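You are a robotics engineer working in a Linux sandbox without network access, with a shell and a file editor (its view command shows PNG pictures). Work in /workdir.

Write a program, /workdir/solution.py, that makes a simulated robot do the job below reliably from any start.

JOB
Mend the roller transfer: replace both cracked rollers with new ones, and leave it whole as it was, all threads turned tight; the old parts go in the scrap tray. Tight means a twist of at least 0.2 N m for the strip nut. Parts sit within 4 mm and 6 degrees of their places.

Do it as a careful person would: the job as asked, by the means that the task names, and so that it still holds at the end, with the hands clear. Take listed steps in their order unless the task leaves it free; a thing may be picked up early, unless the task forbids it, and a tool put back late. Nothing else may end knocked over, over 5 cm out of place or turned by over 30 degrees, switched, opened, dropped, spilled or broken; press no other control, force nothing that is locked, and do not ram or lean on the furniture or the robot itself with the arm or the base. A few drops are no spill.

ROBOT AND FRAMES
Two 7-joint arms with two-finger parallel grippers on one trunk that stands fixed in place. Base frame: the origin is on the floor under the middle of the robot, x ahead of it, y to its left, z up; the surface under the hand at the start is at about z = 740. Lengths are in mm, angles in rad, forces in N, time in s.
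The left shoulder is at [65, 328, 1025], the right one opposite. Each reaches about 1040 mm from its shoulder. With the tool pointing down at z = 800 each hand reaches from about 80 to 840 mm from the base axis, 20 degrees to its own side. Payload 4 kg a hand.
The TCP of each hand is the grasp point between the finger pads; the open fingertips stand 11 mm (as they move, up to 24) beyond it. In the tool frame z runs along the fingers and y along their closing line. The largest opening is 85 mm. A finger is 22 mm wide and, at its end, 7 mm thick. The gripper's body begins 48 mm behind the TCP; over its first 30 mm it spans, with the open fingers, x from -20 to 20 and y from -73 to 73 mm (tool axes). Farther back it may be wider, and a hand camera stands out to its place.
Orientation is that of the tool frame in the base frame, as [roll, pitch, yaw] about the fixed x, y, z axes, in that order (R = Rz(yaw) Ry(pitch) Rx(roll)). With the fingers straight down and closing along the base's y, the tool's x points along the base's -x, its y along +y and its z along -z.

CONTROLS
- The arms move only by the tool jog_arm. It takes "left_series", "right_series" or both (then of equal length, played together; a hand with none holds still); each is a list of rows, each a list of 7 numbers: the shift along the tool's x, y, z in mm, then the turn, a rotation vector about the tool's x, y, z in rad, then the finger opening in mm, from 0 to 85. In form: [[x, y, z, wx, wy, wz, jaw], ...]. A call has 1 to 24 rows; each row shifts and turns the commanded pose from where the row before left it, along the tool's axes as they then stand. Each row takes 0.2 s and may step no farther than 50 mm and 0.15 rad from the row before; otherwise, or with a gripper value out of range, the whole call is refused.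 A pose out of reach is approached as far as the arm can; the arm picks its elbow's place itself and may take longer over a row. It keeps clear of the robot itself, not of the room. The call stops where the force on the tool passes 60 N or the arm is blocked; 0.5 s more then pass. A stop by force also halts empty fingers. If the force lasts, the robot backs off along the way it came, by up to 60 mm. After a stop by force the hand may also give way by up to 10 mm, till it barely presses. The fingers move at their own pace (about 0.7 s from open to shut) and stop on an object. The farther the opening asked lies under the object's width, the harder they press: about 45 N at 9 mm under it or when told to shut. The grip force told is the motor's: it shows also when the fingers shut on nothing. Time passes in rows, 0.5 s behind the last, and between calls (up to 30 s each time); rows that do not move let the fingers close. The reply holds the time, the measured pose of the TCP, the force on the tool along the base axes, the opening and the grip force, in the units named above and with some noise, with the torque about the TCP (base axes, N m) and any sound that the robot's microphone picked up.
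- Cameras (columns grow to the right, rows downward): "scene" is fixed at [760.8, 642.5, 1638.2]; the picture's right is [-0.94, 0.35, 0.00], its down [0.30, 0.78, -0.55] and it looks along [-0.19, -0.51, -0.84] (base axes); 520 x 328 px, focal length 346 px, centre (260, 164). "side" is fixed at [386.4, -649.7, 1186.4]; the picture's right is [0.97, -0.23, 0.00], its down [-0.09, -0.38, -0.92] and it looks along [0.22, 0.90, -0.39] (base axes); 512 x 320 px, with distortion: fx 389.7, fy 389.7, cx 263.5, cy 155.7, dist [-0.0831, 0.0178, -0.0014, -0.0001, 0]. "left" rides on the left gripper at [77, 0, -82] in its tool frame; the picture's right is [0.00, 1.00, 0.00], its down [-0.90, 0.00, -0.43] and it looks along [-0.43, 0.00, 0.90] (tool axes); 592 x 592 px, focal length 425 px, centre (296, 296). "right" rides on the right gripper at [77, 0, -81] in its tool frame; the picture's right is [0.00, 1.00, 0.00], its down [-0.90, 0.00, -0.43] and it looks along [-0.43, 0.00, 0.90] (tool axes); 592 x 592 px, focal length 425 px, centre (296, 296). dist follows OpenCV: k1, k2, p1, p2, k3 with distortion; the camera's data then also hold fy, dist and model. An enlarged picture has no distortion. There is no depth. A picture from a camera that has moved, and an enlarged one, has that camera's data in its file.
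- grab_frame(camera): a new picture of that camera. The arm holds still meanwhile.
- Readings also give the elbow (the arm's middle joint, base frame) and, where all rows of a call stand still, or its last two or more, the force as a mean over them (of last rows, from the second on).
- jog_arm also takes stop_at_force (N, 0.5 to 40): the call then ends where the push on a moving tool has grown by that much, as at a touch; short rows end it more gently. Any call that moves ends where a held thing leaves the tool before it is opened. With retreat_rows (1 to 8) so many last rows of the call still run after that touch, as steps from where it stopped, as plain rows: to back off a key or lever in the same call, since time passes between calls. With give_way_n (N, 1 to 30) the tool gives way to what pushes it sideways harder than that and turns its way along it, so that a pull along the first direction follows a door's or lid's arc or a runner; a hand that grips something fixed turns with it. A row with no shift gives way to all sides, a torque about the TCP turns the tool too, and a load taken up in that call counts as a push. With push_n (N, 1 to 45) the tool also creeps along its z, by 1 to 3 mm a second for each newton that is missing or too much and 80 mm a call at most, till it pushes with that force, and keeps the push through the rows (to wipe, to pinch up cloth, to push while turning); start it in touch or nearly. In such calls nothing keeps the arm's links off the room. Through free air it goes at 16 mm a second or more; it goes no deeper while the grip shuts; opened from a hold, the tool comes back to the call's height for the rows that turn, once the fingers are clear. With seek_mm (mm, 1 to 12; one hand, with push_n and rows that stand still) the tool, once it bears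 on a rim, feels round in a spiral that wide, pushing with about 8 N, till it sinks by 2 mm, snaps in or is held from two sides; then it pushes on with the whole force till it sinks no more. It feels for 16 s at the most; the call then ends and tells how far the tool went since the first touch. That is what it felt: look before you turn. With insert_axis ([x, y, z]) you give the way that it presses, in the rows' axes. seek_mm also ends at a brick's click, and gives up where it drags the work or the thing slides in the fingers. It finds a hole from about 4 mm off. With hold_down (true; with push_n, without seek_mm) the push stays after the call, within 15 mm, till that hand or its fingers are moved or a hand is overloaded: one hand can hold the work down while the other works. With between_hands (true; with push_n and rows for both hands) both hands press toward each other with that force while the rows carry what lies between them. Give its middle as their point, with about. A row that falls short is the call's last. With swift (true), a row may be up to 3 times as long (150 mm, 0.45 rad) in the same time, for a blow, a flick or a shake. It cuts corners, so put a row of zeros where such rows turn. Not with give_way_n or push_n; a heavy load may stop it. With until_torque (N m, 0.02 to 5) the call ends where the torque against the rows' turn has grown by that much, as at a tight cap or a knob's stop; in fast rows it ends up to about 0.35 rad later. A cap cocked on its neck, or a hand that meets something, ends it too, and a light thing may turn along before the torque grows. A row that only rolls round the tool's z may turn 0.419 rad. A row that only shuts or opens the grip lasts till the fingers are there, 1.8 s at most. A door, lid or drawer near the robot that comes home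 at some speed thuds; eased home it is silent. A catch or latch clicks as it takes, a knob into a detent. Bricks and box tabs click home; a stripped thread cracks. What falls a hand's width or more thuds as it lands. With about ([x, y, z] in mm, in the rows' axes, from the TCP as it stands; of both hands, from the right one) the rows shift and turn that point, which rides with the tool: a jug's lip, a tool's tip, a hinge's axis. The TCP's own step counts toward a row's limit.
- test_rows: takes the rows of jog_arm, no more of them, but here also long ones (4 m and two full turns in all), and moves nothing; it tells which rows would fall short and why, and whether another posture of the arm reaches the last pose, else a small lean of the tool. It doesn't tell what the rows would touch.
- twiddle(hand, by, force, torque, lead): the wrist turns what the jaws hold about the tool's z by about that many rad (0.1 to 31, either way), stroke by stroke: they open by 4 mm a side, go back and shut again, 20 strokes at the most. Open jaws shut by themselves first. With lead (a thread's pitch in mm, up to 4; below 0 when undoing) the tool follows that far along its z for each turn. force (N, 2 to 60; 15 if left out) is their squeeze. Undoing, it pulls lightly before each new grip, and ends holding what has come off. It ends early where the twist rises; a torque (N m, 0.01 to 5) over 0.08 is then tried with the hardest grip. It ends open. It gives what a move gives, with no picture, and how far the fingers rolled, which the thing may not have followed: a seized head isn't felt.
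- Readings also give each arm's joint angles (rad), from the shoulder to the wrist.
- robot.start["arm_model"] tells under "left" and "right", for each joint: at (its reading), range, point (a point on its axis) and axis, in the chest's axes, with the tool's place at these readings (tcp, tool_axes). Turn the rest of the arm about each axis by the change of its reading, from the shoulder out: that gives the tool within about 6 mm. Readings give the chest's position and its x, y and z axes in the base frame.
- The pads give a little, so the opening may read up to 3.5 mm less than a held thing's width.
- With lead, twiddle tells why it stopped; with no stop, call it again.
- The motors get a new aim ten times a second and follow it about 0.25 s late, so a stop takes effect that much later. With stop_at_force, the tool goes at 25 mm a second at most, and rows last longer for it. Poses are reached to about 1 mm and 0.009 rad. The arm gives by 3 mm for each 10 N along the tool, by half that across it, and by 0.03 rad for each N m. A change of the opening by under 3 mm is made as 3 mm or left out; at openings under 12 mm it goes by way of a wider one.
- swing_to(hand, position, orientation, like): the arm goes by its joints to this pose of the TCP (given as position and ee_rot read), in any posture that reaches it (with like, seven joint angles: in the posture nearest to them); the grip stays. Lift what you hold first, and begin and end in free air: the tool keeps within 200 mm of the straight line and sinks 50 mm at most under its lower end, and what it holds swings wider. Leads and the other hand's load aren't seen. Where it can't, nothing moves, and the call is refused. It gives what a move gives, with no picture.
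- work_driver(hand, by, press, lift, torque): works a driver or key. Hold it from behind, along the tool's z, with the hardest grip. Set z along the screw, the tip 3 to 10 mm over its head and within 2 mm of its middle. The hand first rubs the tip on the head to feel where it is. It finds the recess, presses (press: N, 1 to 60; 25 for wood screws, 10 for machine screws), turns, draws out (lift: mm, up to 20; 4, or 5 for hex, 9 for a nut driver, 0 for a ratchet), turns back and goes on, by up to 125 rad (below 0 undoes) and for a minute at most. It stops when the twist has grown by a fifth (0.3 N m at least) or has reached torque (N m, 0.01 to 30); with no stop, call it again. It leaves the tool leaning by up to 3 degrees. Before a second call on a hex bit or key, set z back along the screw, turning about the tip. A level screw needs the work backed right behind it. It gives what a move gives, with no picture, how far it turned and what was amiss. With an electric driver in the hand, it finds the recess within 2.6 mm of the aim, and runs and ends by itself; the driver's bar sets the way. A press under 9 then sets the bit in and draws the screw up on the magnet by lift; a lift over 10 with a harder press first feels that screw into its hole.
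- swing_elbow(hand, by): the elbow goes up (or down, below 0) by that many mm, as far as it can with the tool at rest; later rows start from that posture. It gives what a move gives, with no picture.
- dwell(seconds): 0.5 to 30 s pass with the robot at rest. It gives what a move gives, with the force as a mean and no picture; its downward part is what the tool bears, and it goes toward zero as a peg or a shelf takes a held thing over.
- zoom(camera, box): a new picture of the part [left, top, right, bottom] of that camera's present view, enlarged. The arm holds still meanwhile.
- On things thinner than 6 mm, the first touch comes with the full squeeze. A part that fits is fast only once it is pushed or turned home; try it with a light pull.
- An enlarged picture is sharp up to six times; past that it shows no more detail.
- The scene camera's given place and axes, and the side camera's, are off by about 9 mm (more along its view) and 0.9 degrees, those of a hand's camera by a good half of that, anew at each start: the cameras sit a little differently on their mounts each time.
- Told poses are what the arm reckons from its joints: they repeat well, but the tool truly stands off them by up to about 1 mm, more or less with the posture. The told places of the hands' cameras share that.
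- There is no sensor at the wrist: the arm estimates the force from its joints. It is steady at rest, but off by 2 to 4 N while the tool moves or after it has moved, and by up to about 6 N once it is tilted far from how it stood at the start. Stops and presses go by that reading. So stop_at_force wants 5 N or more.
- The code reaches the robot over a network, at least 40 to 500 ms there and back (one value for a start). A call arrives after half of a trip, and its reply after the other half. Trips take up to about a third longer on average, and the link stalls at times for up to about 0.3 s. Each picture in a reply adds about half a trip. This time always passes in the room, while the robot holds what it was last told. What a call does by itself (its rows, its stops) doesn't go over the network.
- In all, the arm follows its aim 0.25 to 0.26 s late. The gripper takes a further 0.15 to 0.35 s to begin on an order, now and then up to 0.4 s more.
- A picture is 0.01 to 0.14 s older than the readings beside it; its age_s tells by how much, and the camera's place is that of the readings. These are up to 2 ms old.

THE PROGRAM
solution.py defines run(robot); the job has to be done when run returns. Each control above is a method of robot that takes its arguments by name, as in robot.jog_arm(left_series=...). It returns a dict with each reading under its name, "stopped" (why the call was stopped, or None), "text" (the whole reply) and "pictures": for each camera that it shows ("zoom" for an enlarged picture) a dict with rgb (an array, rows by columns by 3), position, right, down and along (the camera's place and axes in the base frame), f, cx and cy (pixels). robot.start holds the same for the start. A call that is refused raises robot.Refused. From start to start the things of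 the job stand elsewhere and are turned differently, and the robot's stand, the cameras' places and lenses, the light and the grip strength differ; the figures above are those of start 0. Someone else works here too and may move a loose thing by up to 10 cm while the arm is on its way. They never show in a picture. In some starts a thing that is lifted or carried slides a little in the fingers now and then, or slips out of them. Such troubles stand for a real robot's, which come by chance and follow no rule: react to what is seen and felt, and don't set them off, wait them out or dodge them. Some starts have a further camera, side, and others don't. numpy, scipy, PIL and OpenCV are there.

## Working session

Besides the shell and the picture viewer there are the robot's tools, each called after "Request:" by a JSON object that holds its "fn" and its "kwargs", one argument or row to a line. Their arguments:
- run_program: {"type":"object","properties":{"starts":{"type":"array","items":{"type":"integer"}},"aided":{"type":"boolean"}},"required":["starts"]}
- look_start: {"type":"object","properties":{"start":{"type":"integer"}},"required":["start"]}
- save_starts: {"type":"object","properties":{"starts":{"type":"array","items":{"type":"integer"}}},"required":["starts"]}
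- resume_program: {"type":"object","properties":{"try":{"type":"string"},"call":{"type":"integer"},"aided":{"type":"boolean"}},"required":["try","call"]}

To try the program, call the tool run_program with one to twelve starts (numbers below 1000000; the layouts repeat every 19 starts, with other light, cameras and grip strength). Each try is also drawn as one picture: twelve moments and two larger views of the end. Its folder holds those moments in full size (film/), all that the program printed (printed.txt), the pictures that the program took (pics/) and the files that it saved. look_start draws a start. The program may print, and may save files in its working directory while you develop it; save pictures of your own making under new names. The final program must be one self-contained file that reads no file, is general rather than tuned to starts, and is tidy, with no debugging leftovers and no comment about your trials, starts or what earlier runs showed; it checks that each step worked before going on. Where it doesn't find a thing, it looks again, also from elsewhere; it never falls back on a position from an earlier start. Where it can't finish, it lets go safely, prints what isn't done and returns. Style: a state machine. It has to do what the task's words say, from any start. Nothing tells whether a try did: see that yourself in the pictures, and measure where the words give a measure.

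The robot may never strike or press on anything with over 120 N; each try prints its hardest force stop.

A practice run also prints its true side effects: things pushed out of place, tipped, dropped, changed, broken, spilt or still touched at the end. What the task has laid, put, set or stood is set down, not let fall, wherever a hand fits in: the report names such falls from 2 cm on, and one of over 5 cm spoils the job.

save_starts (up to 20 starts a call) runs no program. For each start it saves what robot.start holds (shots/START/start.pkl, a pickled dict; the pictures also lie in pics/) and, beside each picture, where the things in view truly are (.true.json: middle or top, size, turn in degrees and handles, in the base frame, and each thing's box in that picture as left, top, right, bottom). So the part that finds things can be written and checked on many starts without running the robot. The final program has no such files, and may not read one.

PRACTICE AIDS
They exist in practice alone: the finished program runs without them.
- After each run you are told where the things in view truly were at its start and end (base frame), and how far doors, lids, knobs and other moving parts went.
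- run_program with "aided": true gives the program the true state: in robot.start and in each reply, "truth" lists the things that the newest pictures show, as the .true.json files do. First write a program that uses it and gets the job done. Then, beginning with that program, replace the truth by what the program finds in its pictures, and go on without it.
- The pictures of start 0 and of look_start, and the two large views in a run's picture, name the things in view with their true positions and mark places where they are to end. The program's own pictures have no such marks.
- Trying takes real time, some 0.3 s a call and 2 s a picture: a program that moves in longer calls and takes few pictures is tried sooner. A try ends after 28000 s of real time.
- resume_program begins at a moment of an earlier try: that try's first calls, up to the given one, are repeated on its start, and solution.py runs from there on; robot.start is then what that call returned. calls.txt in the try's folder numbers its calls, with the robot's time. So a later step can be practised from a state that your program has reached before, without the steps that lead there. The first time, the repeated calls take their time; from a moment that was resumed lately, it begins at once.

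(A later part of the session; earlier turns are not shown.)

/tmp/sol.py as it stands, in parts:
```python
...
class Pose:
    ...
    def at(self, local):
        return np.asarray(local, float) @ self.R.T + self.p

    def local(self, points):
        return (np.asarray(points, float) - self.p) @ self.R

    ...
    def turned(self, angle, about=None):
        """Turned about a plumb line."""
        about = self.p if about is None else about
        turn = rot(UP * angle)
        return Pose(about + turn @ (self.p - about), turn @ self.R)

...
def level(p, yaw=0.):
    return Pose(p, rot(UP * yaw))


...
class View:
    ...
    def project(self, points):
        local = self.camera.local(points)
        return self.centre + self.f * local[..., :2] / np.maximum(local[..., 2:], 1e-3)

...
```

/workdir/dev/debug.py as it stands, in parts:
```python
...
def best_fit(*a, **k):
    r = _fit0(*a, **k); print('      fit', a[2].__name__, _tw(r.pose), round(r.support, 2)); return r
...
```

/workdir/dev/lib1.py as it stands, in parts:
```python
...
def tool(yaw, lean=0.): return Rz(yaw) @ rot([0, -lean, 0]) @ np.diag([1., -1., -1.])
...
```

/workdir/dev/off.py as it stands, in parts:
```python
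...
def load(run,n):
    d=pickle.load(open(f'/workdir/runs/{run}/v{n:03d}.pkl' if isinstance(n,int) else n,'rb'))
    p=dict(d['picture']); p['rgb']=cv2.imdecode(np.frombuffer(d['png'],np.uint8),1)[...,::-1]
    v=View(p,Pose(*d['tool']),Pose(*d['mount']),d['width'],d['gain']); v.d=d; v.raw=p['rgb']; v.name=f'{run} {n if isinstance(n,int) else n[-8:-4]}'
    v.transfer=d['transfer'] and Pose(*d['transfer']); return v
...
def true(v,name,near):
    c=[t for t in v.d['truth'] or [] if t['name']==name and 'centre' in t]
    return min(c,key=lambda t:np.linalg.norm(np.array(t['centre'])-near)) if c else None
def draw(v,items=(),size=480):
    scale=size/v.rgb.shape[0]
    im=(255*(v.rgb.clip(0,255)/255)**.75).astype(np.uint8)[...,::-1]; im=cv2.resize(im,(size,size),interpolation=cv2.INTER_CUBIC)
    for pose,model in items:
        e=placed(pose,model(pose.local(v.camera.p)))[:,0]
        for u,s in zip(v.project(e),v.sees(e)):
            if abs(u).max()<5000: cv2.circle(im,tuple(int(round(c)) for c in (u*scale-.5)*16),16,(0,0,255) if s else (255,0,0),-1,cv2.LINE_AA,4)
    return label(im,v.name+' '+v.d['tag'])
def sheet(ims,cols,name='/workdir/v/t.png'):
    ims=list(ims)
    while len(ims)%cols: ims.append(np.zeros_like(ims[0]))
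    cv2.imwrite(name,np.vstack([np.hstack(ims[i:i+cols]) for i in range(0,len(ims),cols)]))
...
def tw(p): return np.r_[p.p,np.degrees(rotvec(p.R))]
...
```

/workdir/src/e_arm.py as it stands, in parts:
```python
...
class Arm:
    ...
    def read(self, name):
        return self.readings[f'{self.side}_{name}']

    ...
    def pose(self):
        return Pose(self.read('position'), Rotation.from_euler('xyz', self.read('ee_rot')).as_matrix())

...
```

```bash
cd /workdir && cat src/f_job.py
```

```text
# ---------------------------------------------------------------- the job

class Job:
    """The state machine. Each state does one step and returns the state that follows."""

    TRIES = 6
    CARRY_Z = 88.    # over the table: the middle of a carried part
    CLEAR_Z = 125.   # over the table: the TCP of an empty hand on its way

    def __init__(self, robot):
        self.robot = robot
        readings = dict(robot.start)
        self.arms = [Arm(robot, side, readings) for side in ('left', 'right')]
        self.arm = None
        self.table, self.transfer, self.tray = TABLE_GUESS, None, None
        sides = (-STRIP_X, STRIP_X)
        self.nuts = [Part(NUT, level([x, 0, NUT_Z]), 'seated') for x in sides]
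        self.strips = [Part(STRIP, level([x, 0, STRIP_Z], np.pi / 2), 'seated') for x in sides]
        self.old_rollers, self.new_rollers = [], []

    @property
    def parts(self):
        return self.nuts + self.strips + self.old_rollers + self.new_rollers

    def run(self):
        state, failures = self.go_home, 0
        while state:
            try:
                state, failures = state(), 0
            except (Trouble, self.robot.Refused) as trouble:
                failures += 1
                print(f'{state.__name__}: {trouble}')
                self.let_go()
                if failures >= self.TRIES:
                    state = None
        self.finish()

    # --- states

    def go_home(self):
        for arm in self.arms:
            arm.swing_home()
        return self.find_the_transfer

    def find_the_transfer(self):
        self.transfer = self.search(np.array([600., 0., 0.]), find_transfer)
        if self.transfer is None:
            raise Trouble('the transfer is not to be seen')
        return self.calibrate

    def calibrate(self):
        """Calibrates each hand's camera on the transfer, and sees which rollers are cracked."""
        for arm in [self.arm] + [other for other in self.arms if other is not self.arm]:
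            if arm.transfer is None:
                view = self.calibrate_camera(self.use(arm))
                seats = [level([0, y, ROLLER_Z]) for y in SLOTS_Y]
                cracked = [seat for seat in seats if slot_colour(view, arm.transfer @ seat) == 'brown']
                if len(cracked) == 2:
                    self.old_rollers = [Part(OLD_ROLLER, seat, 'seated') for seat in cracked]
                    self.new_rollers = [Part(NEW_ROLLER, seat, 'loose') for seat in cracked]
        if not self.old_rollers:
            self.arm.transfer = None
            raise Trouble('it is not plain which two rollers are cracked')
        return self.take_stock

    def take_stock(self):
        """Finds the new rollers and the tray before anything is taken apart."""
        for part in self.new_rollers:
            if part.pose is None:
                self.locate(part)
        self.locate_tray()
        return self.take_off_nut

    def take_off_nut(self):
        return self.take_off(self.nuts, self.unscrew) or self.take_off_strip

    def take_off_strip(self):
        return self.take_off(self.strips, self.lift_strip) or self.scrap_roller

    def take_off(self, parts, loosen):
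        """Takes the next of these parts off the transfer and lays it on the table."""
        for part in parts:
            if part.state == 'seated':
                loosen(self.use(self.arm_for(self.transfer.at(part.seat.p))), part)
            elif part.state == 'loose':
                self.pick_up(part)
            else:
                continue
            self.park(self.arm)
            part.state = 'parked'
            return self.take_off_nut
        return None

    def scrap_roller(self):
        part = next((part for part in self.old_rollers if part.state != 'done'), None)
        if part is None:
            return self.fit_roller
        lane = self.free_lane()
        arm = self.use(self.arm_for(self.tray.p))
        if part.state == 'seated':
            pose = arm.facing(arm.transfer @ part.seat)
            self.take(arm, part, pose, self.lean(arm, part.kind, [pose, arm.facing(lane)]))
        else:
            self.pick_up(part, arm, lane)
        self.carry(arm, arm.facing(lane).at_height(self.table + self.CARRY_Z))
        self.set_down(arm, arm.facing(lane))
        part.state = 'done'
        return self.scrap_roller

    def fit_roller(self):
        part = next((part for part in self.new_rollers if part.state != 'done'), None)
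        if part is None:
            return self.fit_strip
        arm = self.arm_for(part.pose.p)
        seat = arm.facing(arm.transfer @ part.seat)
        self.pick_up(part, arm, seat)
        self.insert(arm, seat, 24, [(0, 0, 0), (1.5, 0, 0), (-1.5, 0, 0), (0, 2, 0), (0, -2, 0)])
        self.release(arm)
        self.check_seated(arm, part)
        return self.fit_roller

    def fit_strip(self):
        part = next((part for part in self.strips[::-1] if part.state != 'done'), None)
        if part is None:
            return self.fit_nut
        arm = self.arm_for(self.transfer.at(part.seat.p))
        seat = arm.facing(self.seat_of(arm, part))
        self.pick_up(part, arm, seat, least_lean=0.3)
        self.insert(arm, seat, 29, search_pattern(0.012))
        self.release(arm)
        self.check_seated(arm, part)
        return self.fit_strip

    def fit_nut(self):
        part = next((part for part in self.nuts[::-1] if part.state != 'done'), None)
        if part is None:
            return self.inspect
        arm = self.arm_for(self.transfer.at(part.seat.p))
        seat = self.seat_of(arm, part)
        lean, stroke = self.plan_strokes(arm, seat)
        start = level(seat.p + UP * THREAD_LEAD * THREAD_TURNS, arm.heading(seat.p) + stroke / 2)
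        self.pick_up(part, arm, start, least_lean=lean)
        self.insert(arm, start, 11, search_pattern(0))
        self.screw_on(arm, stroke)
        self.check_seated(arm, part)
        return self.fit_nut

    def inspect(self):
        return None

    # --- the hands

    def arm_for(self, point):
        return min(self.arms, key=lambda arm: spacing(arm.shoulder, point))

    def use(self, arm):
        """Clears the other arm out of this one's way."""
        if self.arm not in (None, arm):
            self.rise(self.arm)
            self.arm.swing_home()
        self.arm = arm
        return arm

    def rise(self, arm, height=200.):
        if arm.aim.p[2] < self.table + height:
            arm.travel(arm.drawn_in(arm.aim.at_height(self.table + height)), self.table + self.CLEAR_Z)

    def lean(self, arm, kind, poses, least=0.):
        carried = [pose.at_height(max(pose.p[2], self.table + self.CARRY_Z)) for pose in poses]
        lean = arm.lean_for(kind, carried, least)
        if lean is None:
            raise Trouble(f'the {arm.side} hand does not reach far enough with the {kind.name}')
        return lean

    def let_go(self):
        """After trouble: lays down what is held, and lifts the hand clear."""
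        arm = self.arm
        for _ in range(3):
            try:
                if arm and arm.part:
                    self.park(arm)
                elif arm and arm.pose.p[2] < self.table + self.CLEAR_Z - 5:
                    arm.set_jaw(min(max(arm.read('width'), arm.jaw, 20) + 10, OPEN))
                    arm.feel(self.table + self.CLEAR_Z - arm.pose.p[2], 15)
                return
            except (Trouble, self.robot.Refused) as trouble:
                print(f'letting go: {trouble}')

    def finish(self):
        if self.arm:
            self.rise(self.arm)
            self.arm.swing_home()
        undone = [str(part) for part in self.parts if part.state != 'done']
        print('Not done: ' + ', '.join(undone) if undone else 'The transfer is mended.')

    # --- looking

    def calibrate_camera(self, arm):
        """Looks at the transfer from several sides; returns the view from straight above."""
        middle = self.transfer.at([0, 0, STRIP_Z])
        views = []
        for turn, lean, distance in ((0, 0.45, 310), (1.3, 0.6, 270), (1.3, 0, 260), (0, 0, 250),
                                     (-1.3, 0, 260), (-1.3, 0.6, 270), (0, 0.8, 240)):
            pose = arm.viewpoint(middle, distance, arm.heading(middle) + turn, lean)
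            arm.travel(pose, self.table + self.CLEAR_Z, jaw=OPEN)
            views.append(arm.look())
        rough = fit(views[:1], self.transfer, transfer_model, 'green', [10, 10, 12, 1e-4, 1e-4, 0.05], (24, 16, 8, 4, 2))
        found, mount = fit_mount(views, rough.pose, CAMERA_MOUNT)
        if found.support < 0.8:
            raise Trouble(f'the views of the {arm.side} camera do not agree')
        arm.mount, arm.transfer = mount, found.pose
        self.transfer, self.table = found.pose, found.pose.p[2]
        tops = self.transfer.at([[[x, y, ROLLER_Z + 13] for x in range(-40, 41, 5)] for y in SLOTS_Y])
        colours = np.median(views[0].colours(tops), 1)
        gain = 200 / np.median(colours[np.argsort(colours[:, 2])[3:]], 0)
        arm.gain = arm.gain * gain
        views[0].rgb *= gain
        return views[0]

    def overview(self, point, arm=None):
        """A view straight down on a point of the table, from high up."""
        point = np.array([point[0], point[1], self.table])
        arm = self.use(arm or self.arm_for(point))
        arm.travel(arm.viewpoint(point, 380, 0, 0.3), self.table + self.CLEAR_Z, jaw=OPEN)
        return arm.look()

    def search(self, near, find):
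        """Looks the table over, beginning at a point, until find(view, point) gives something."""
        middle = near if self.transfer is None else self.transfer.p
        grid = [middle + [x, y, 0] for x in (20, -170) for y in (-480, -240, 0, 240, 480)]
        first = np.array([np.clip(near[0], middle[0] - 170, middle[0] + 60), near[1], 0])
        for point in [first] + sorted(grid, key=lambda point: spacing(point, near)):
            found = find(self.overview(point), point)
            if found is not None:
                return found
        return None

    def beside_transfer(self, arm):
        """The table beyond the transfer's end, on an arm's side."""
        return self.transfer.p + [0, 300 * np.sign(arm.shoulder[1]), 0]

    def locate_tray(self):
        def find(view, point):
            rough = find_tray(view, point, self.table)
            if rough is not None and spacing(rough.p, point) > 40:
                view = self.overview(rough.p)
                rough = find_tray(view, rough.p, self.table)
            return rough and measure_tray(view, rough)

        self.tray = self.search(self.tray.p if self.tray else self.beside_transfer(self.arms[0]), find)
        if self.tray is None:
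            raise Trouble('the scrap tray is not to be seen')

    def is_taken(self, part, pose):
        """Whether what lies at a pose is known to be another part."""
        others = [other.pose for other in self.parts if other is not part and other.kind is part.kind and other.pose]
        if part.kind is NEW_ROLLER:
            others += [self.transfer @ level([0, y, ROLLER_Z]) for y in SLOTS_Y if y != part.seat.p[1]]
        return any(np.linalg.norm(other.p - pose.p) < 10 for other in others)

    def look_closely(self, part, guess, arm=None):
        """Measures a part from just over where it is thought to lie; None if it is not there."""
        kind = part.kind
        for _ in range(3):
            arm = self.use(arm if arm and spacing(arm.shoulder, guess.p) < 800 else self.arm_for(guess.p))
            guess = level(guess.p, self.transfer.yaw) if kind is NUT else arm.facing(level(guess.p, guess.yaw))
            hover = arm.drawn_in((guess @ grasp(kind, 0.3)).raised(125))
            arm.travel(hover, self.table + self.CLEAR_Z, jaw=OPEN)
            view = arm.look()
            fits = [measure_lying(view, kind, guess, self.table)]
            if fits[0].support < 0.75 or self.is_taken(part, fits[0].pose):
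                fits = [measure_lying(view, kind, rough, self.table)
                        for rough in spot(view, kind, self.table, guess.p, 200)]
            poses = [pose for pose, support in fits if support > 0.6 and not self.is_taken(part, pose)]
            if not poses:
                return None
            off, guess = spacing(poses[0].p, guess.p), poses[0]
            if off < 20:
                break
        return guess

    def locate(self, part, arm=None):
        """Finds a loose part: where it was last, or else anywhere on the table."""
        def find(view, point):
            for rough in spot(view, part.kind, self.table, point, 320):
                found = measure_lying(view, part.kind, rough, self.table)
                pose = found.pose if found.support > 0.5 else rough
                if not self.is_taken(part, pose):
                    pose = self.look_closely(part, pose)
                    if pose:
                        return pose
            return None

        pose = part.pose and self.look_closely(part, part.pose.at_height(self.table + part.kind.rest)
                                               if part.pose.p[2] > self.table + 70 else part.pose, arm)
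        pose = pose or self.search(part.pose.p if part.pose else self.beside_transfer(self.arms[1]), find)
        if pose is None:
            raise Trouble(f'the {part} is not to be seen')
        part.pose = pose
        return pose

    def free_lane(self):
        """Where the next old roller should lie in the tray."""
        self.locate_tray()
        done = sum(part.state == 'done' for part in self.old_rollers)
        return self.tray @ level([0, 20 if done else -20, 4 + OLD_ROLLER.rest])

    def seat_of(self, arm, part):
        seat = arm.transfer @ part.seat
        return seat if part.felt_seat is None else seat.moved((part.felt_seat - seat.p) * [1, 1, 0])

    def note_seat(self, arm, part, tool):
        """Keeps where the held part was while it still sat on its stud."""
        felt = (tool @ arm.hold).p
        if spacing(felt, arm.transfer.at(part.seat.p)) < 2.5:
            part.felt_seat = felt

    def check_seated(self, arm, part):
        part.pose = arm.transfer @ part.seat
        pose = self.look_closely(part, part.pose, arm)
        if pose is None or np.linalg.norm(pose.p - part.pose.p) > 3.5:
            raise Trouble(f'the {part} does not sit in its place')
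        part.state = 'done'

    # --- handling

    def reach_round(self, arm, kind, tool):
        """Brings the open fingers down round a part and shuts them."""
        arm.travel(tool.raised(28), self.table + self.CLEAR_Z, jaw=kind.opening)
        if arm.feel(-28) and arm.pose.p[2] > tool.p[2] + 3:
            raise Trouble(f'the fingers met something on their way to the {kind.name}')
        arm.set_jaw(0)
        if not arm.grips(kind):
            raise Trouble(f'the fingers did not get hold of the {kind.name}')

    def take(self, arm, part, pose, lean):
        """Grips a part and lifts it free; returns where the tool gripped it."""
        grip = grasp(part.kind, lean)
        self.reach_round(arm, part.kind, pose @ grip)
        gripped = arm.pose
        arm.part, arm.hold, part.state = part, grip.inverse(), 'loose'
        if arm.feel(29, 25):
            arm.forget()
            raise Trouble(f'the {part} does not come free')
        return gripped

    def pick_up(self, part, arm=None, target=None, least_lean=0.):
        """Finds a loose part and takes it, in a grip that will also do at the target."""
        pose = self.locate(part, arm)
        arm = self.use(arm or self.arm)
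        pose = level(pose.p, self.transfer.yaw) if part.kind is NUT else arm.facing(level(pose.p, pose.yaw))
        self.take(arm, part, pose, self.lean(arm, part.kind, [pose, arm.facing(target or pose)], least_lean))

    def carry(self, arm, pose):
        arm.travel(arm.tool_for(pose), arm.tool_for(pose.at_height(self.table + self.CARRY_Z)).p[2])

    def lower(self, arm, pose):
        """Lowers the held part till it touches; returns how far over a pose it stays."""
        arm.feel(pose.p[2] - 4 - (arm.pose @ arm.hold).p[2])
        return (arm.pose @ arm.hold).p[2] - pose.p[2]

    def release(self, arm):
        part = arm.forget()
        arm.set_jaw(part.kind.opening)
        arm.move(arm.aim.raised(30))

    def set_down(self, arm, pose):
        self.carry(arm, pose.raised(22))
        if self.lower(arm, pose) > 6:
            arm.move(arm.aim.raised(20))
            raise Trouble(f'something is in the way under the {arm.part}')
        self.release(arm)

    def park(self, arm):
        """Lays the held part on the table in front of the transfer."""
        part = arm.part
        if part.kind is NUT:
            place = level([-125, -45 * np.sign(part.seat.p[0]), NUT.rest])
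        else:
            place = level([-190 + 20 * np.sign(part.seat.p[0]), 0, part.kind.rest], np.pi / 2)
        self.set_down(arm, arm.facing(arm.transfer @ place))

    def insert(self, arm, seat, above, offsets):
        """Lowers the held part into its seat; where it meets something, tries a little aside."""
        self.carry(arm, seat.raised(above + 4))
        for x, y, yaw in offsets:
            arm.measure_hold()
            arm.settle(arm.tool_for(seat.nudged([x, y, above, 0, 0, yaw])))
            if self.lower(arm, seat) < 3:
                return
            arm.move(arm.tool_for(seat.raised(above + 4)), step=10)
        raise Trouble(f'the {arm.part} does not go into its place')

    def lift_strip(self, arm, part):
        pose = arm.facing(arm.transfer @ part.seat)
        gripped = self.take(arm, part, pose, self.lean(arm, STRIP, [pose], 0.3))
        if arm.measure_hold():
            self.note_seat(arm, part, gripped)

    # --- the nuts

    def plan_strokes(self, arm, seat):
        """The lean and the widest stroke with which an arm can turn a nut."""
        for lean, stroke in ((0, 1.5), (0.15, 0.75), (0.3, 0.75), (0.3, 0.5), (0.45, 0.5), (0.6, 0.25)):
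            ends = [level(seat.p + UP * 20, arm.heading(seat.p) + side * stroke * np.pi / 2) for side in (-1, 0, 1)]
            if all(arm.reaches(end @ grasp(NUT, lean)) for end in ends):
                return lean, stroke * np.pi
        raise Trouble('a nut is out of reach')

    def turn_back(self, arm, start, about, angle):
        """Opens at start, turns the empty fingers round the nut and shuts them again."""
        poses = [pose.at_height(start.p[2]) for pose in arm.spin(start, about, angle, 0.44)]
        arm.play([(start, 0), (start, NUT.opening)] + [(pose, NUT.opening) for pose in poses]
                 + [(poses[-1], NUT.opening), (poses[-1], 0)], swift=True)
        if not arm.grips(NUT):
            raise Trouble('the fingers have lost the nut')

    def unscrew(self, arm, part):
        seat = arm.transfer @ part.seat
        lean, stroke = self.plan_strokes(arm, seat)
        grip = grasp(NUT, lean)
        self.reach_round(arm, NUT, level(seat.p, arm.heading(seat.p) - stroke / 2) @ grip)
        for _ in range(int((THREAD_TURNS + 3) * 2 * np.pi / stroke)):
            poses = arm.spin(arm.aim, seat.p, stroke, 0.44)
            end = poses[-1]
            if arm.play([(pose, 0) for pose in poses + [end, end.raised(4.5)]], swift=True):
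                raise Trouble(f'the {part} does not turn')
            if arm.pose.p[2] > end.p[2] + 3:
                arm.move(end)
                on_stud = arm.pose
                arm.part, arm.hold, part.state = part, grip.inverse(), 'loose'
                if not arm.feel(14, 12):
                    if arm.measure_hold():
                        self.note_seat(arm, part, on_stud)
                    return
                arm.part, part.state = None, 'seated'
            self.turn_back(arm, end, seat.p, -stroke)
        raise Trouble(f'the {part} does not come off')

    def screw_on(self, arm, stroke):
        """Turns the held nut, which sits on its stud, until it is tight."""
        about = arm.forget().pose.p
        first, turned = tool_yaw(arm.aim.R), 0.
        while turned < (THREAD_TURNS + 3) * 2 * np.pi:
            push = 1.5 if turned < 2.5 * np.pi else 0.
            start = arm.aim
            poses = arm.spin(start.raised(-push), about, -stroke, 0.145)
            stopped = arm.play([(pose, 0) for pose in poses], until_torque=0.3)
            angle = (first - tool_yaw(arm.aim.R) + 0.5) % (2 * np.pi) - 0.5
            turned += angle
            self.turn_back(arm, arm.aim.raised(push), about, angle)
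            if stopped and self.tighten(arm, about):
                arm.set_jaw(NUT.opening)
                arm.move(arm.aim.raised(30))
                return
            self.rewind(arm, about, first)
        raise Trouble('the nut does not get tight')

    def rewind(self, arm, about, yaw):
        angle = wrap(yaw - tool_yaw(arm.aim.R))
        if abs(angle) > 0.1:
            self.turn_back(arm, arm.aim, about, angle)

    def tighten(self, arm, about):
        """Turns the nut on in small steps; tells whether the twist has shown it to be tight."""
        twists = []
        for _ in range(14):
            arm.play([(pose, 0) for pose in arm.spin(arm.aim, about, -0.05, 0.1)])
            twists.append(arm.read('moment')[2])
            if min(twists[-2:]) > 0.48 and len(twists) > 1:
                return True
        return np.median(twists[-5:]) > 0.4


def search_pattern(yaw):
    """Offsets (x, y, yaw) to try round a stud, the nearest first."""
    offsets = [(0, 0, 0)] + [(0, 0, turn * yaw) for turn in (1, -1, 2, -2) if yaw]
    for radius, count in ((1.5, 6), (3., 10)):
        offsets += [(radius * np.cos(a), radius * np.sin(a), 0) for a in np.arange(count) * 2 * np.pi / count]
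    return offsets


def run(robot):
    Job(robot).run()
```

```bash
cd /workdir && cat dev/debug.py dev/off.py
```

```text
# ================= DEBUG LAYER (development only)
import pickle, time, traceback, os
np.set_printoptions(precision=2, suppress=True, linewidth=200)
DBG = dict(n=0, calls=0, truth=None, tag='')
def _tw(p): return np.r_[p.p, np.degrees(rotvec(p.R))]
class Tap:
    def __init__(s, robot): s._r = robot; s.start = robot.start; s.Refused = robot.Refused
    def __getattr__(s, name):
        f = getattr(s._r, name)
        def g(**k):
            DBG['calls'] += 1
            try: r = f(**k)
            except s.Refused as e: print('   REFUSED', name, e); raise
            if r.get('truth') is not None and name in ('grab_frame', 'zoom'): DBG['truth'] = r['truth']
            if 'time' in r: DBG['t'] = r['time']
            if name in ('jog_arm', 'swing_to'):
                h = k.get('hand') or ('left' if 'left_series' in k else 'right')
                base = ('time', 'left_', 'right_', 'chest', 'left j', 'right j')
                x = [l for l in r['text'].split('\n') if l and not l.startswith(base)]
                opts = {a: b for a, b in k.items() if not a.endswith('series') and a not in ('position', 'orientation', 'like', 'hand')}
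                print(f"      #{DBG['calls']} t{r['time']:.0f} {h[0]} {name[:5]} n{len(k.get(h+'_series', []))} {opts or ''} p{r[h+'_position']} F{r[h+'_ft_force']} M{r[h+'_moment']} w{r[h+'_width']}/{r[h+'_finger_force']}", (r[h+'_joint angles'] if name == 'swing_to' else ''), str(x)[:150] if x else '')
            return r
        return g
def _wrap(cls, name, after=None, before=None):
    f = getattr(cls, name)
    def g(s, *a, **k):
        if before: before(s, *a, **k)
        r = f(s, *a, **k)
        if after: after(s, r, *a, **k)
        return r
    g.__name__ = name
    setattr(cls, name, g)
TRUE_NAME = {'nut': 'strip nut', 'strip': 'guide strip', 'new roller': 'white roller', 'cracked roller': 'cracked roller'}
def _true(kind, p):
    c = [t for t in DBG['truth'] or [] if t['name'] == TRUE_NAME.get(kind, kind) and 'centre' in t]
    if not c: return ''
    t = min(c, key=lambda t: np.linalg.norm(np.array(t['centre']) - p))
    return f"err {p - t['centre']} yaw {t['yaw']} tilt {t['tilt']}"
def _saved(arm, view, picture):
    DBG['n'] += 1; n = 'v%03d' % DBG['n']
    pickle.dump(dict(picture={k: v for k, v in picture.items() if k != 'rgb'}, png=cv2.imencode('.png', picture['rgb'][..., ::-1])[1].tobytes(), tool=(view.tool.p, view.tool.R), mount=(arm.mount.p, arm.mount.R), width=view.width, gain=arm.gain, truth=DBG['truth'], tag=DBG['tag'], side=arm.side,
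                     hold=arm.part and (arm.hold.p, arm.hold.R), transfer=arm.transfer and (arm.transfer.p, arm.transfer.R)), open(n + '.pkl', 'wb'))
    print(f"    {n} #{DBG['calls']} {arm.side[0]} {DBG['tag']} f{view.f:.0f} at {view.tool.p}")
_wrap(Arm, 'view_of', _saved)
_wrap(Arm, 'measure_hold', lambda s, r: print('    HOLD', s.part, r, s.hold.p, 'pitch %.2f yaw %.2f' % (np.degrees(np.arcsin((s.pose @ s.hold).R[2, 0])), np.degrees(np.arcsin(s.hold.R[1, 0]))), _true(s.part.kind.name, (s.pose @ s.hold).p)), lambda s: DBG.update(tag='hold ' + s.part.kind.name))
_wrap(Arm, 'settle', lambda s, r, goal: print('    SETTLED', s.pose.twist_to(goal) * [1, 1, 1, 57.3, 57.3, 57.3]))
_wrap(Job, 'calibrate_camera', lambda s, r, arm: print('    CAL', arm.side, _tw(arm.transfer), CAMERA_MOUNT.twist_to(arm.mount) * [1, 1, 1, 57.3, 57.3, 57.3], arm.gain), lambda s, arm: DBG.update(tag='cal'))
_wrap(Job, 'look_closely', lambda s, r, part, *a, **k: print('    SEEN', part, r and _tw(r), r and _true(part.kind.name, r.p)), lambda s, part, *a, **k: DBG.update(tag='close ' + part.kind.name))
_wrap(Job, 'overview', None, lambda s, *a, **k: DBG.update(tag='overview'))
_wrap(Job, 'locate_tray', lambda s, r: print('    TRAY', _tw(s.tray), _true('scrap tray', s.tray.p + UP * 20)))
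_wrap(Job, 'lower', lambda s, r, arm, pose: print('    LOWERED', arm.part, round(r, 1)))
_wrap(Job, 'note_seat', lambda s, r, arm, part, tool: print('    SEAT', part, (tool @ arm.hold).p - arm.transfer.at(part.seat.p)))
_wrap(Job, 'plan_strokes', lambda s, r, *a: print('    STROKES', r))
_fit0 = best_fit
def best_fit(*a, **k):
    r = _fit0(*a, **k); print('      fit', a[2].__name__, _tw(r.pose), round(r.support, 2)); return r
def _state(name):
    def before(s):
        print(f"STATE {name} #{DBG['calls']} t{DBG.get('t', 0):.0f} wall {time.time() - DBG['t0']:.0f}")
    _wrap(Job, name, None, before)
for _n in [n for n in 'go_home find_the_transfer calibrate take_stock take_off_nut take_off_strip scrap_roller fit_roller fit_strip fit_nut inspect let_go finish'.split() if hasattr(Job, n)]: _state(_n)
def run(robot):
    DBG['t0'] = time.time()
    try: Job(Tap(robot)).run()
    except Exception: print(traceback.format_exc())
# offline helpers
import pickle, glob, sys, time, os
for f in ('a_base','b_view','c_fit','d_parts','e_arm','f_job'): exec(open(f'/workdir/src/{f}.py').read())
np.set_printoptions(precision=2, suppress=True, linewidth=200)
def load(run,n):
    d=pickle.load(open(f'/workdir/runs/{run}/v{n:03d}.pkl' if isinstance(n,int) else n,'rb'))
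    p=dict(d['picture']); p['rgb']=cv2.imdecode(np.frombuffer(d['png'],np.uint8),1)[...,::-1]
    v=View(p,Pose(*d['tool']),Pose(*d['mount']),d['width'],d['gain']); v.d=d; v.raw=p['rgb']; v.name=f'{run} {n if isinstance(n,int) else n[-8:-4]}'
    v.transfer=d['transfer'] and Pose(*d['transfer']); return v
def views(pattern,tag):
    for f in sorted(glob.glob(f'/workdir/runs/{pattern}/v*.pkl')):
        if pickle.load(open(f,'rb'))['tag'].startswith(tag): yield load(f.split('/')[-2],f)
def true(v,name,near):
    c=[t for t in v.d['truth'] or [] if t['name']==name and 'centre' in t]
    return min(c,key=lambda t:np.linalg.norm(np.array(t['centre'])-near)) if c else None
def draw(v,items=(),size=480):
    scale=size/v.rgb.shape[0]
    im=(255*(v.rgb.clip(0,255)/255)**.75).astype(np.uint8)[...,::-1]; im=cv2.resize(im,(size,size),interpolation=cv2.INTER_CUBIC)
    for pose,model in items:
        e=placed(pose,model(pose.local(v.camera.p)))[:,0]
        for u,s in zip(v.project(e),v.sees(e)):
            if abs(u).max()<5000: cv2.circle(im,tuple(int(round(c)) for c in (u*scale-.5)*16),16,(0,0,255) if s else (255,0,0),-1,cv2.LINE_AA,4)
    return label(im,v.name+' '+v.d['tag'])
def sheet(ims,cols,name='/workdir/v/t.png'):
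    ims=list(ims)
    while len(ims)%cols: ims.append(np.zeros_like(ims[0]))
    cv2.imwrite(name,np.vstack([np.hstack(ims[i:i+cols]) for i in range(0,len(ims),cols)]))
def label(im,t,y=16):
    im=im.copy(); cv2.putText(im,t,(4,y),0,0.5,(0,255,255),1); return im
def tw(p): return np.r_[p.p,np.degrees(rotvec(p.R))]
if __name__=='__main__' and len(sys.argv)>3 and sys.argv[0].endswith('off.py'):
    sheet([draw(load(a.split(':')[0],int(n)),size=int(sys.argv[2])) for a in sys.argv[3:] for n in a.split(':')[1].split(',')],int(sys.argv[1]))
```

View /workdir/start0/pics/000_scene.png

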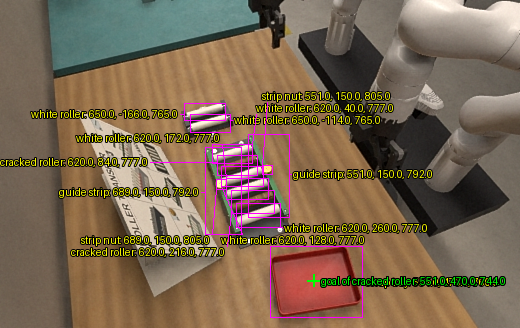

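```bash
cd /workdir && ls runs && grep -v '^      #\|^    v0\|^      fit' runs/011_start3/printed.txt | cut -c1-200; cat dev/kin.py
```

```text
002_start0
003_start0
004_start0
005_start0
006_start3
007_start3
008_start3
009_start2
009_start4
009_start9
010_start4
011_start0
011_start3
011_start9
STATE go_home #0 t0 wall 0
STATE find_the_transfer #2 t16 wall 12
STATE calibrate #4 t19 wall 22
    CAL left [669.51   0.36 741.62   0.     0.     0.51] [ -4.56   4.61 -12.82  -0.27   0.99  -1.43] [0.93 0.94 0.98]
    CAL right [669.82   0.63 739.96   0.     0.    -0.02] [ 3.05 -0.79 13.11 -0.31 -0.18  0.46] [0.87 0.86 0.89]
STATE take_stock #34 t65 wall 77
    SEEN new roller (x +0, y +66) [ 699.75 -262.54  765.47   -0.     -0.38    0.05] err [-0.25  1.46  0.47] yaw -90.0 tilt 11
    SEEN new roller (x +0, y -66) [ 699.85 -315.33  766.41   -0.     -0.41    0.05] err [-0.15  0.67  1.41] yaw -90.0 tilt 11
    TRAY [639.84 337.2  740.97   0.     0.   -10.69] err [-0.16  0.2   0.97] yaw -101.0 tilt 0
STATE take_off_nut #52 t103 wall 122
    STROKES (0, 4.71238898038469)
    HOLD nut (x -69, y +0) True [ 0.05 -0.22 18.72] pitch -0.61 yaw 0.01 err [-0.77 -0.4   2.79] yaw 172.0 tilt 0
    SEAT nut (x -69, y +0) [-0.39 -0.51  7.37]
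    LOWERED nut (x -69, y +0) 0.6
STATE take_off_nut #80 t222 wall 260
    STROKES (0.3, 1.5707963267948966)
    HOLD nut (x +69, y +0) True [ 1.74 -0.18 23.23] pitch -0.83 yaw -0.01 err [-0.16 -1.33  3.04] yaw -3.0 tilt 1
    SEAT nut (x +69, y +0) [ 0.27 -1.4   6.92]
    LOWERED nut (x +69, y +0) 1.5
STATE take_off_nut #140 t397 wall 487
STATE take_off_strip #140 t397 wall 487
    HOLD strip (x -69, y +0) True [ 1.92 -0.19 22.94] pitch 0.76 yaw -0.45 err [-0.27 -1.45  2.33] yaw -89.0 tilt 0
    SEAT strip (x -69, y +0) [ 0.45 -1.    0.21]
    LOWERED strip (x -69, y +0) 0.4
STATE take_off_nut #150 t416 wall 510
STATE take_off_strip #150 t416 wall 510
    HOLD strip (x +69, y +0) True [ 4.07 -0.24 24.1 ] pitch 0.50 yaw -0.20 err [-0.35 -1.29  2.39] yaw -90.0 tilt 1
    SEAT strip (x +69, y +0) [ 0.34 -2.07  0.58]
    LOWERED strip (x +69, y +0) 1.3
STATE take_off_nut #160 t435 wall 534
STATE take_off_strip #160 t435 wall 534
STATE scrap_roller #160 t435 wall 534
    TRAY [639.92 338.36 740.68   0.     0.   -10.64] err [-0.08  1.36  0.68] yaw -101.0 tilt 0
    LOWERED cracked roller (x +0, y +66) 0.8
STATE scrap_roller #172 t458 wall 564
    TRAY [640.29 336.72 741.65   0.     0.   -10.52] err [-0.71 -0.28  1.65] yaw -101.0 tilt 0
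    LOWERED cracked roller (x +0, y -66) -1.1
STATE scrap_roller #183 t481 wall 595
STATE fit_roller #183 t481 wall 595
    SEEN new roller (x +0, y +66) [ 700.17 -262.96  766.49    0.     -0.54   -0.06] err [0.17 1.04 1.49] yaw -90.0 tilt 11
    HOLD new roller (x +0, y +66) True [ 1.09 -0.01 20.29] pitch 0.09 yaw 0.14 err [ 0.41 -0.02  1.1 ] yaw -90.0 tilt 12
    SETTLED [-0.01 -0.12  1.24  0.09 -0.09 -0.  ]
    LOWERED new roller (x +0, y +66) 0.3
    SEEN new roller (x +0, y +66) [669.38  67.08 778.54  -0.    -0.97  -0.04] err [0.38 1.08 1.54] yaw -90.0 tilt 11
STATE fit_roller #199 t508 wall 631
    SEEN new roller (x +0, y -66) [ 700.   -317.05  766.06   -0.      0.1    -0.13] err [-0.   -1.05  1.06] yaw -90.0 tilt 11
    HOLD new roller (x +0, y -66) True [ 1.06 -0.04 17.87] pitch 0.20 yaw 0.07 err [ 1.36 -0.03  0.43] yaw -90.0 tilt 11
    SETTLED [ 0.2  -0.29 -0.73  0.32 -0.03  0.07]
    LOWERED new roller (x +0, y -66) 0.4
    SEEN new roller (x +0, y -66) [668.8  -65.13 778.41  -0.    -0.99   0.06] err [-0.2   0.87  1.41] yaw -90.0 tilt 11
STATE fit_roller #217 t533 wall 669
STATE fit_strip #217 t533 wall 669
    SEEN strip (x +69, y +0) [498.98   0.55 748.18   0.11   0.4  -88.79] err [-1.02  0.55  2.18] yaw -89.0 tilt 0
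    HOLD strip (x +69, y +0) True [ 2.28 -0.12 26.58] pitch -1.45 yaw -0.18 err [ 0.14 -0.41  3.16] yaw -89.0 tilt 0
    SETTLED [-0.42 -0.15 -0.67 -0.33  0.24 -0.3 ]
    LOWERED strip (x +69, y +0) 2.1
    SEEN strip (x +69, y +0) [737.71   0.01 793.15   1.22  -1.29 -89.48] err [-1.29  1.01  1.15] yaw -90.0 tilt 0
STATE fit_strip #239 t567 wall 715
    SEEN strip (x -69, y +0) [458.18   0.37 747.94   0.12   0.3  -89.53] err [-1.82  0.37  1.94] yaw -90.0 tilt 0
    HOLD strip (x -69, y +0) True [ 1.01 -0.21 23.06] pitch -0.03 yaw -0.52 err [-0.14 -1.42  1.99] yaw -89.0 tilt 0
    SETTLED [-0.35 -0.15  0.49 -0.34 -0.14  0.12]
    LOWERED strip (x -69, y +0) 0.6
    SEEN strip (x -69, y +0) [599.84   1.85 794.23  -0.94  -0.64 -89.36] err [-1.16  1.85  2.23] yaw -90.0 tilt 0
STATE fit_strip #258 t591 wall 748
STATE fit_nut #258 t591 wall 748
    STROKES (0.3, 1.5707963267948966)
    SEEN nut (x +69, y +0) [544.83 -46.27 754.08  -0.04  -0.15  23.08] err [ 0.83 -0.27  7.08] yaw -22.0 tilt 0
    HOLD nut (x +69, y +0) True [-1.92 -0.12 24.81] pitch -0.11 yaw -0.02 err [-0.06 -0.82  1.62] yaw -3.0 tilt 1
    SETTLED [-0.07 -0.24  0.52  0.1   0.34  0.44]
    LOWERED nut (x +69, y +0) 0.8
    SEEN nut (x +69, y +0) [738.19  -0.93 809.79   0.05   0.19   6.21] err [-0.81 -0.93  4.79] yaw -29.0 tilt 0
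STATE fit_nut #337 t799 wall 1039
    STROKES (0, 4.71238898038469)
    SEEN nut (x -69, y +0) [543.22  43.56 753.72  -0.06  -0.07  23.68] err [-0.78 -0.44  6.72] yaw 69.0 tilt 0
    HOLD nut (x -69, y +0) True [ 0.81 -0.26 23.94] pitch -0.28 yaw 0.05 err [-1.55 -0.2   1.96] yaw 172.0 tilt 0
    SETTLED [0.23 0.23 0.54 0.13 0.28 0.02]
    LOWERED nut (x -69, y +0) 0.3
    SEEN nut (x -69, y +0) [600.33  -0.66 812.23   0.03   0.06   5.08] err [-0.67 -0.66  7.23] yaw 140.0 tilt 0
fit_nut: the nut (x -69, y +0) does not sit in its place
STATE let_go #394 t961 wall 1284
STATE fit_nut #394 t961 wall 1284
    STROKES (0, 4.71238898038469)
    SEEN nut (x -69, y +0) [600.45  -0.39 812.53   0.09   0.27   5.49] err [-0.55 -0.39  7.53] yaw 140.0 tilt 0
fit_nut: the nut (x -69, y +0) does not come free
STATE let_go #400 t970 wall 1295
STATE fit_nut #402 t974 wall 1300
    STROKES (0, 4.71238898038469)
    SEEN nut (x -69, y +0) [599.85  -1.2  809.81  -0.15   0.35   5.08] err [-1.15 -1.2   4.81] yaw 140.0 tilt 0
fit_nut: the nut (x -69, y +0) does not come free
STATE let_go #408 t983 wall 1313
STATE fit_nut #410 t987 wall 1318
    STROKES (0, 4.71238898038469)
    SEEN nut (x -69, y +0) [600.22  -0.38 809.89   0.14  -0.3    5.53] err [-0.78 -0.38  4.89] yaw 140.0 tilt 0
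fit_nut: the nut (x -69, y +0) does not come free
STATE let_go #416 t997 wall 1332
STATE fit_nut #418 t1001 wall 1337
    STROKES (0, 4.71238898038469)
    SEEN nut (x -69, y +0) [600.66  -0.63 812.89   0.06   0.2    5.53] err [-0.34 -0.63  7.89] yaw 140.0 tilt 0
fit_nut: the nut (x -69, y +0) does not come free
STATE let_go #424 t1010 wall 1349
STATE fit_nut #426 t1014 wall 1353
    STROKES (0, 4.71238898038469)
    SEEN nut (x -69, y +0) [600.16  -0.65 809.47   0.01   0.21   4.94] err [-0.84 -0.65  4.47] yaw 140.0 tilt 0
fit_nut: the nut (x -69, y +0) does not come free
STATE let_go #432 t1024 wall 1368
STATE finish #434 t1029 wall 1373
Not done: nut (x -69, y +0)
import numpy as np
from scipy.spatial.transform import Rotation as Rot
class Kin:
    def __init__(s, m, chest):
        s.q0=np.array(m['at']); s.P=np.array(m['point'])+chest; s.A=np.array(m['axis']); s.A/=np.linalg.norm(s.A,axis=1)[:,None]
        s.tcp=np.array(m['tcp'])+chest; s.R0=np.array(m['tool_axes']).T; s.rng=np.array(m['range'])
    def fk(s,q):
        R=np.eye(3); t=np.zeros(3); pts=[]; ax=[]
        for P,A,d in zip(s.P,s.A,np.array(q)-s.q0):
            p=R@P+t; a=R@A; pts.append(p); ax.append(a)
            Q=Rot.from_rotvec(a*d).as_matrix(); R=Q@R; t=Q@(t-p)+p
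        return R@s.tcp+t, R@s.R0, np.array(pts), np.array(ax)
    def ik(s,p,R,q,pref=None,n=100):
        q=np.array(q,float)
        for i in range(n):
            pc,Rc,pts,ax=s.fk(q)
            e=np.r_[(p-pc)/300,Rot.from_matrix(R@Rc.T).as_rotvec()]
            J=np.vstack([np.cross(ax,pc-pts).T/300,ax.T])
            Ji=J.T@np.linalg.inv(J@J.T+1e-3*np.eye(6))
            dq=Ji@e
            if pref is not None and i<n-20: dq+=(np.eye(7)-np.linalg.pinv(J)@J)@(pref-q)*0.3
            q=np.clip(q+dq*min(1,0.3/(np.abs(dq).max()+1e-9)),s.rng[:,0],s.rng[:,1])
        return q,np.linalg.norm(e)*300
```

```bash
cd /workdir && ls v | head -80; ls runs/002_start0/pics runs/003_start0/pics | head -40; python3 - <<'E'
import pickle, numpy as np
np.set_printoptions(precision=3,suppress=True,linewidth=200)
s=pickle.load(open('/workdir/shots/3/start.pkl','rb'))
for k,v in s['arm_model']['left'].items(): print(k,np.array(v))
print([ (t['name'],t.get('size')) for t in __import__('json').load(open(__import__('glob').glob('/workdir/shots/3/pics/*scene.true.json')[0]))] if 0 else '')
E
cat shots/3/pics/*scene.true.json | head -c 1500
```

```text
scenes_a.png
scenes_b.png
t.png
t1.png
runs/002_start0/pics:
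000_left.json
000_left.png
000_right.json
000_right.png
000_scene.json
000_scene.png
000_side.json
000_side.png
001_zoom.json
001_zoom.png

runs/003_start0/pics:
000_left.json
000_left.png
000_right.json
000_right.png
000_scene.json
000_scene.png
000_side.json
000_side.png
001_zoom.json
001_zoom.png
003_left.json
003_left.png
006_left.json
006_left.png
008_left.json
008_left.png
009_zoom.json
009_zoom.png
010_zoom.json
010_zoom.png
011_zoom.json
011_zoom.png
013_left.json
013_left.png
017_right.json
017_right.png
at [-0.266  0.552 -0.942  1.401  0.448  1.409  2.472]
range [[-3.054  3.054]
 [-2.199  2.199]
 [-3.054  3.054]
 [ 0.035  2.531]
 [-3.054  3.054]
 [-2.042  2.042]
 [-3.054  3.054]]
point [[  60.   330.  -128.4]
 [  58.6  335.2    0. ]
 [ 163.4  370.3  179.1]
 [ 266.6  394.5  360.9]
 [ 424.1  261.3  330.2]
 [ 505.7  195.9  313.1]
 [ 506.   196.2  145.7]]
axis [[ 0.     0.    -1.   ]
 [-0.263  0.965  0.   ]
 [ 0.506  0.138  0.851]
 [ 0.51   0.749 -0.424]
 [ 0.771 -0.616 -0.161]
 [ 0.625  0.781  0.004]
 [ 0.003  0.003 -1.   ]]
slides [False False False False False False False]
tcp [506.4 196.6   3.7]
tool_axes [[-1.     0.005 -0.003]
 [ 0.005  1.     0.003]
 [ 0.003  0.003 -1.   ]]

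{"time_s": 0.0, "things": [{"name": "white roller", "centre": [670.0, 110.0, 777.0], "size": [26.0, 150.0, 26.0], "yaw": -90.0, "tilt": 0, "foot_top_z": [764.0, 790.0], "box": [214, 116, 263, 140]}, {"name": "white roller", "centre": [700.0, -264.0, 765.0], "size": [26.0, 150.0, 26.0], "yaw": -90.0, "tilt": 11, "foot_top_z": [750.0, 780.0], "box": [302, 220, 361, 254]}, {"name": "white roller", "centre": [670.0, 22.0, 777.0], "size": [26.0, 150.0, 26.0], "yaw": -90.0, "tilt": 0, "foot_top_z": [764.0, 790.0], "box": [229, 137, 280, 163]}, {"name": "white roller", "centre": [670.0, -22.0, 777.0], "size": [26.0, 150.0, 26.0], "yaw": -90.0, "tilt": 0, "foot_top_z": [764.0, 790.0], "box": [237, 148, 289, 175]}, {"name": "white roller", "centre": [700.0, -316.0, 765.0], "size": [26.0, 150.0, 26.0], "yaw": -90.0, "tilt": 11, "foot_top_z": [750.0, 780.0], "box": [316, 239, 376, 275]}, {"name": "white roller", "centre": [670.0, -110.0, 777.0], "size": [26.0, 150.0, 26.0], "yaw": -90.0, "tilt": 0, "foot_top_z": [764.0, 790.0], "box": [254, 173, 308, 202]}, {"name": "guide strip", "centre": [601.0, 0.0, 792.0], "size": [290.0, 14.0, 12.0], "yaw": -90.0, "tilt": 0, "foot_top_z": [786.0, 798.0], "box": [208, 122, 267, 210]}, {"name": "guide strip", "centre": [739.0, 0.0, 792.0], "size": [290.0, 14.0, 12.0], "yaw": -90.0, "tilt": 0, "foot_top_z": [786.0, 798.0], "box": [255, 105, 321, 186]}, {"name": "strip nut", "centre": [601.0, 0.0, 805.0], "size": [26.0, 26.0, 15.0], "yaw": -90.0, "til
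```

```bash
cd /workdir && grep '^    v0' runs/011_start3/printed.txt | cut -c1-120 | tail -52
```

```text
    v009 #22 r cal f425 at [596.89 -38.35 993.91]
    v010 #24 r cal f425 at [689.66 -94.04 941.42]
    v011 #26 r cal f425 at [646.11 -11.83 960.91]
    v012 #28 r cal f425 at [646.77  -9.71 951.42]
    v013 #30 r cal f425 at [645.29  -9.95 960.95]
    v014 #32 r cal f425 at [599.44  72.05 940.52]
    v015 #34 r cal f425 at [570.39 -52.06 891.8 ]
    v016 #36 r overview f425 at [ 620.43 -295.93 1032.94]
    v017 #38 r close new roller f425 at [ 672.13 -286.93  895.55]
    v018 #40 r close new roller f425 at [ 693.85 -261.28  909.64]
    v019 #42 r overview f425 at [ 621.02 -294.97 1033.15]
    v020 #44 r close new roller f425 at [ 670.7  -286.77  895.02]
    v021 #46 r close new roller f425 at [ 693.34 -314.3   908.2 ]
    v022 #50 l overview f425 at [ 623.26  302.65 1004.84]
    v023 #52 l overview f425 at [ 593.76  337.61 1004.19]
    v024 #75 l hold nut f425 at [600.4   -1.14 847.37]
    v025 #76 l hold nut f1676 at [600.39  -1.12 847.35]
    v026 #135 l hold nut f425 at [731.76  -0.7  849.62]
    v027 #136 l hold nut f1722 at [731.73  -0.84 849.53]
    v028 #145 l hold strip f425 at [600.42   7.35 844.87]
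    v029 #146 l hold strip f1654 at [600.37   7.48 844.49]
    v030 #155 l hold strip f425 at [737.84  13.07 843.49]
    v031 #156 l hold strip f1699 at [737.79  13.07 842.99]
    v032 #162 l overview f425 at [ 594.56  336.16 1008.99]
    v033 #174 l overview f425 at [ 591.52  340.29 1005.77]
    v034 #187 r close new roller f425 at [ 693.6  -263.03  908.65]
    v035 #193 r hold new roller f425 at [667.04  66.5  824.04]
    v036 #199 r close new roller f425 at [664.12  66.33 918.94]
    v037 #201 r close new roller f425 at [ 694.41 -315.66  907.55]
    v038 #207 r hold new roller f425 at [668.52 -65.93 822.28]
    v039 #217 r close new roller f425 at [664.83 -64.55 918.34]
    v040 #221 l close strip f425 at [501.92   6.91 897.16]
    v041 #227 l hold strip f425 at [740.9   12.66 849.33]
    v042 #228 l hold strip f1722 at [740.82  12.46 849.63]
    v043 #239 l close strip f425 at [700.13  20.83 939.82]
    v044 #241 l close strip f425 at [458.53   5.34 895.62]
    v045 #247 l hold strip f425 at [600.49   4.72 848.92]
    v046 #248 l hold strip f1676 at [600.25   4.71 848.71]
    v047 #258 l close strip f425 at [599.89   6.25 940.77]
    v048 #260 l close nut f425 at [537.6  -46.35 896.02]
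    v049 #266 l hold nut f425 at [732.85  -2.38 848.74]
    v050 #267 l hold nut f1746 at [732.72  -2.37 849.55]
    v051 #337 l close nut f425 at [731.21   1.39 952.36]
    v052 #339 l close nut f425 at [536.78  43.54 896.38]
    v053 #345 l hold nut f425 at [599.81  -0.82 848.73]
    v054 #346 l hold nut f1722 at [599.63  -0.56 849.14]
    v055 #394 l close nut f425 at [594.36   0.59 953.74]
    v056 #396 l close nut f425 at [593.96   0.05 952.69]
    v057 #404 l close nut f425 at [593.53   0.56 893.81]
    v058 #412 l close nut f425 at [592.83   0.37 892.81]
    v059 #420 l close nut f425 at [593.08   0.77 956.23]
    v060 #428 l close nut f425 at [593.85   0.49 893.4 ]
```

```bash
cd /workdir && cat > /tmp/a.py <<'E'
exec(open('/workdir/dev/off.py').read())
ims=[]
for n in (48,51,52,55,50,54):
    v=load('011_start3',n)
    t=true(v,'strip nut',v.tool.at([0,0,140 if n not in(50,54) else 20]))
    g=level(t['centre'],np.radians(t['yaw']))
    f=best_fit([v],[g.turned(y) for y in (0,.26)],nut_model,None,[8,8,12,.02,.02,.2])
    print(n,tw(f.pose),f.support,t['centre'],t['yaw'])
    u=v.project(f.pose.p); r=int(22*v.f/v.camera.local(f.pose.p)[2])
    S=4 if v.f<500 else 1
    im=draw(v,[(f.pose,nut_model)],592*S)
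    u=(u*S).astype(int); r*=S
    im=cv2.copyMakeBorder(im,r,r,r,r,0)
    ims.append(cv2.resize(im[u[1]:u[1]+2*r,u[0]:u[0]+2*r],(400,400)))
sheet(ims,3)
E
python3 /tmp/a.py; python3 dev/mont.py 2>&1 | head -3; cat dev/mont.py
```

```text
48 [544.82 -46.27 754.05   0.    -0.15  -6.68] 0.8918918967247009 [544.0, -46.0, 747.0] -22.0
51 [738.25  -0.91 810.09  -0.02   0.11 -23.29] 0.9729729890823364 [739.0, 0.0, 805.0] -29.0
52 [542.99  43.55 752.21  -0.01   0.07  68.8 ] 0.9324324131011963 [544.0, 44.0, 747.0] 69.0
55 [600.33  -0.66 812.17   0.09  -0.01 155.18] 0.9459459185600281 [601.0, 0.0, 805.0] 140.0
50 [737.9   -0.52 825.31  -0.89  -0.12  12.63] 0.9239659905433655 [738.0, 0.0, 823.0] -3.0
54 [599.14   0.14 825.17   0.23   0.22 157.16] 0.9605262875556946 [601.0, 0.0, 823.0] 172.0
Traceback (most recent call last):
  File "/workdir/dev/mont.py", line 3, in <module>
    cols=int(sys.argv[1]); size=int(sys.argv[2]); d=sys.argv[3]
import sys,cv2,numpy as np
# usage: mont.py cols size dir names...
cols=int(sys.argv[1]); size=int(sys.argv[2]); d=sys.argv[3]
ims=[]
for n in sys.argv[4:]:
    im=cv2.imread(f'{d}/{n}.png'); im=cv2.resize(im,(size,int(size*im.shape[0]/im.shape[1])),interpolation=cv2.INTER_AREA); cv2.putText(im,n[-24:],(4,16),0,0.55,(0,255,255),1); ims.append(im)
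while len(ims)%cols: ims.append(np.zeros_like(ims[0]))
cv2.imwrite('v/t.png',np.vstack([np.hstack(ims[i:i+cols]) for i in range(0,len(ims),cols)]))
```

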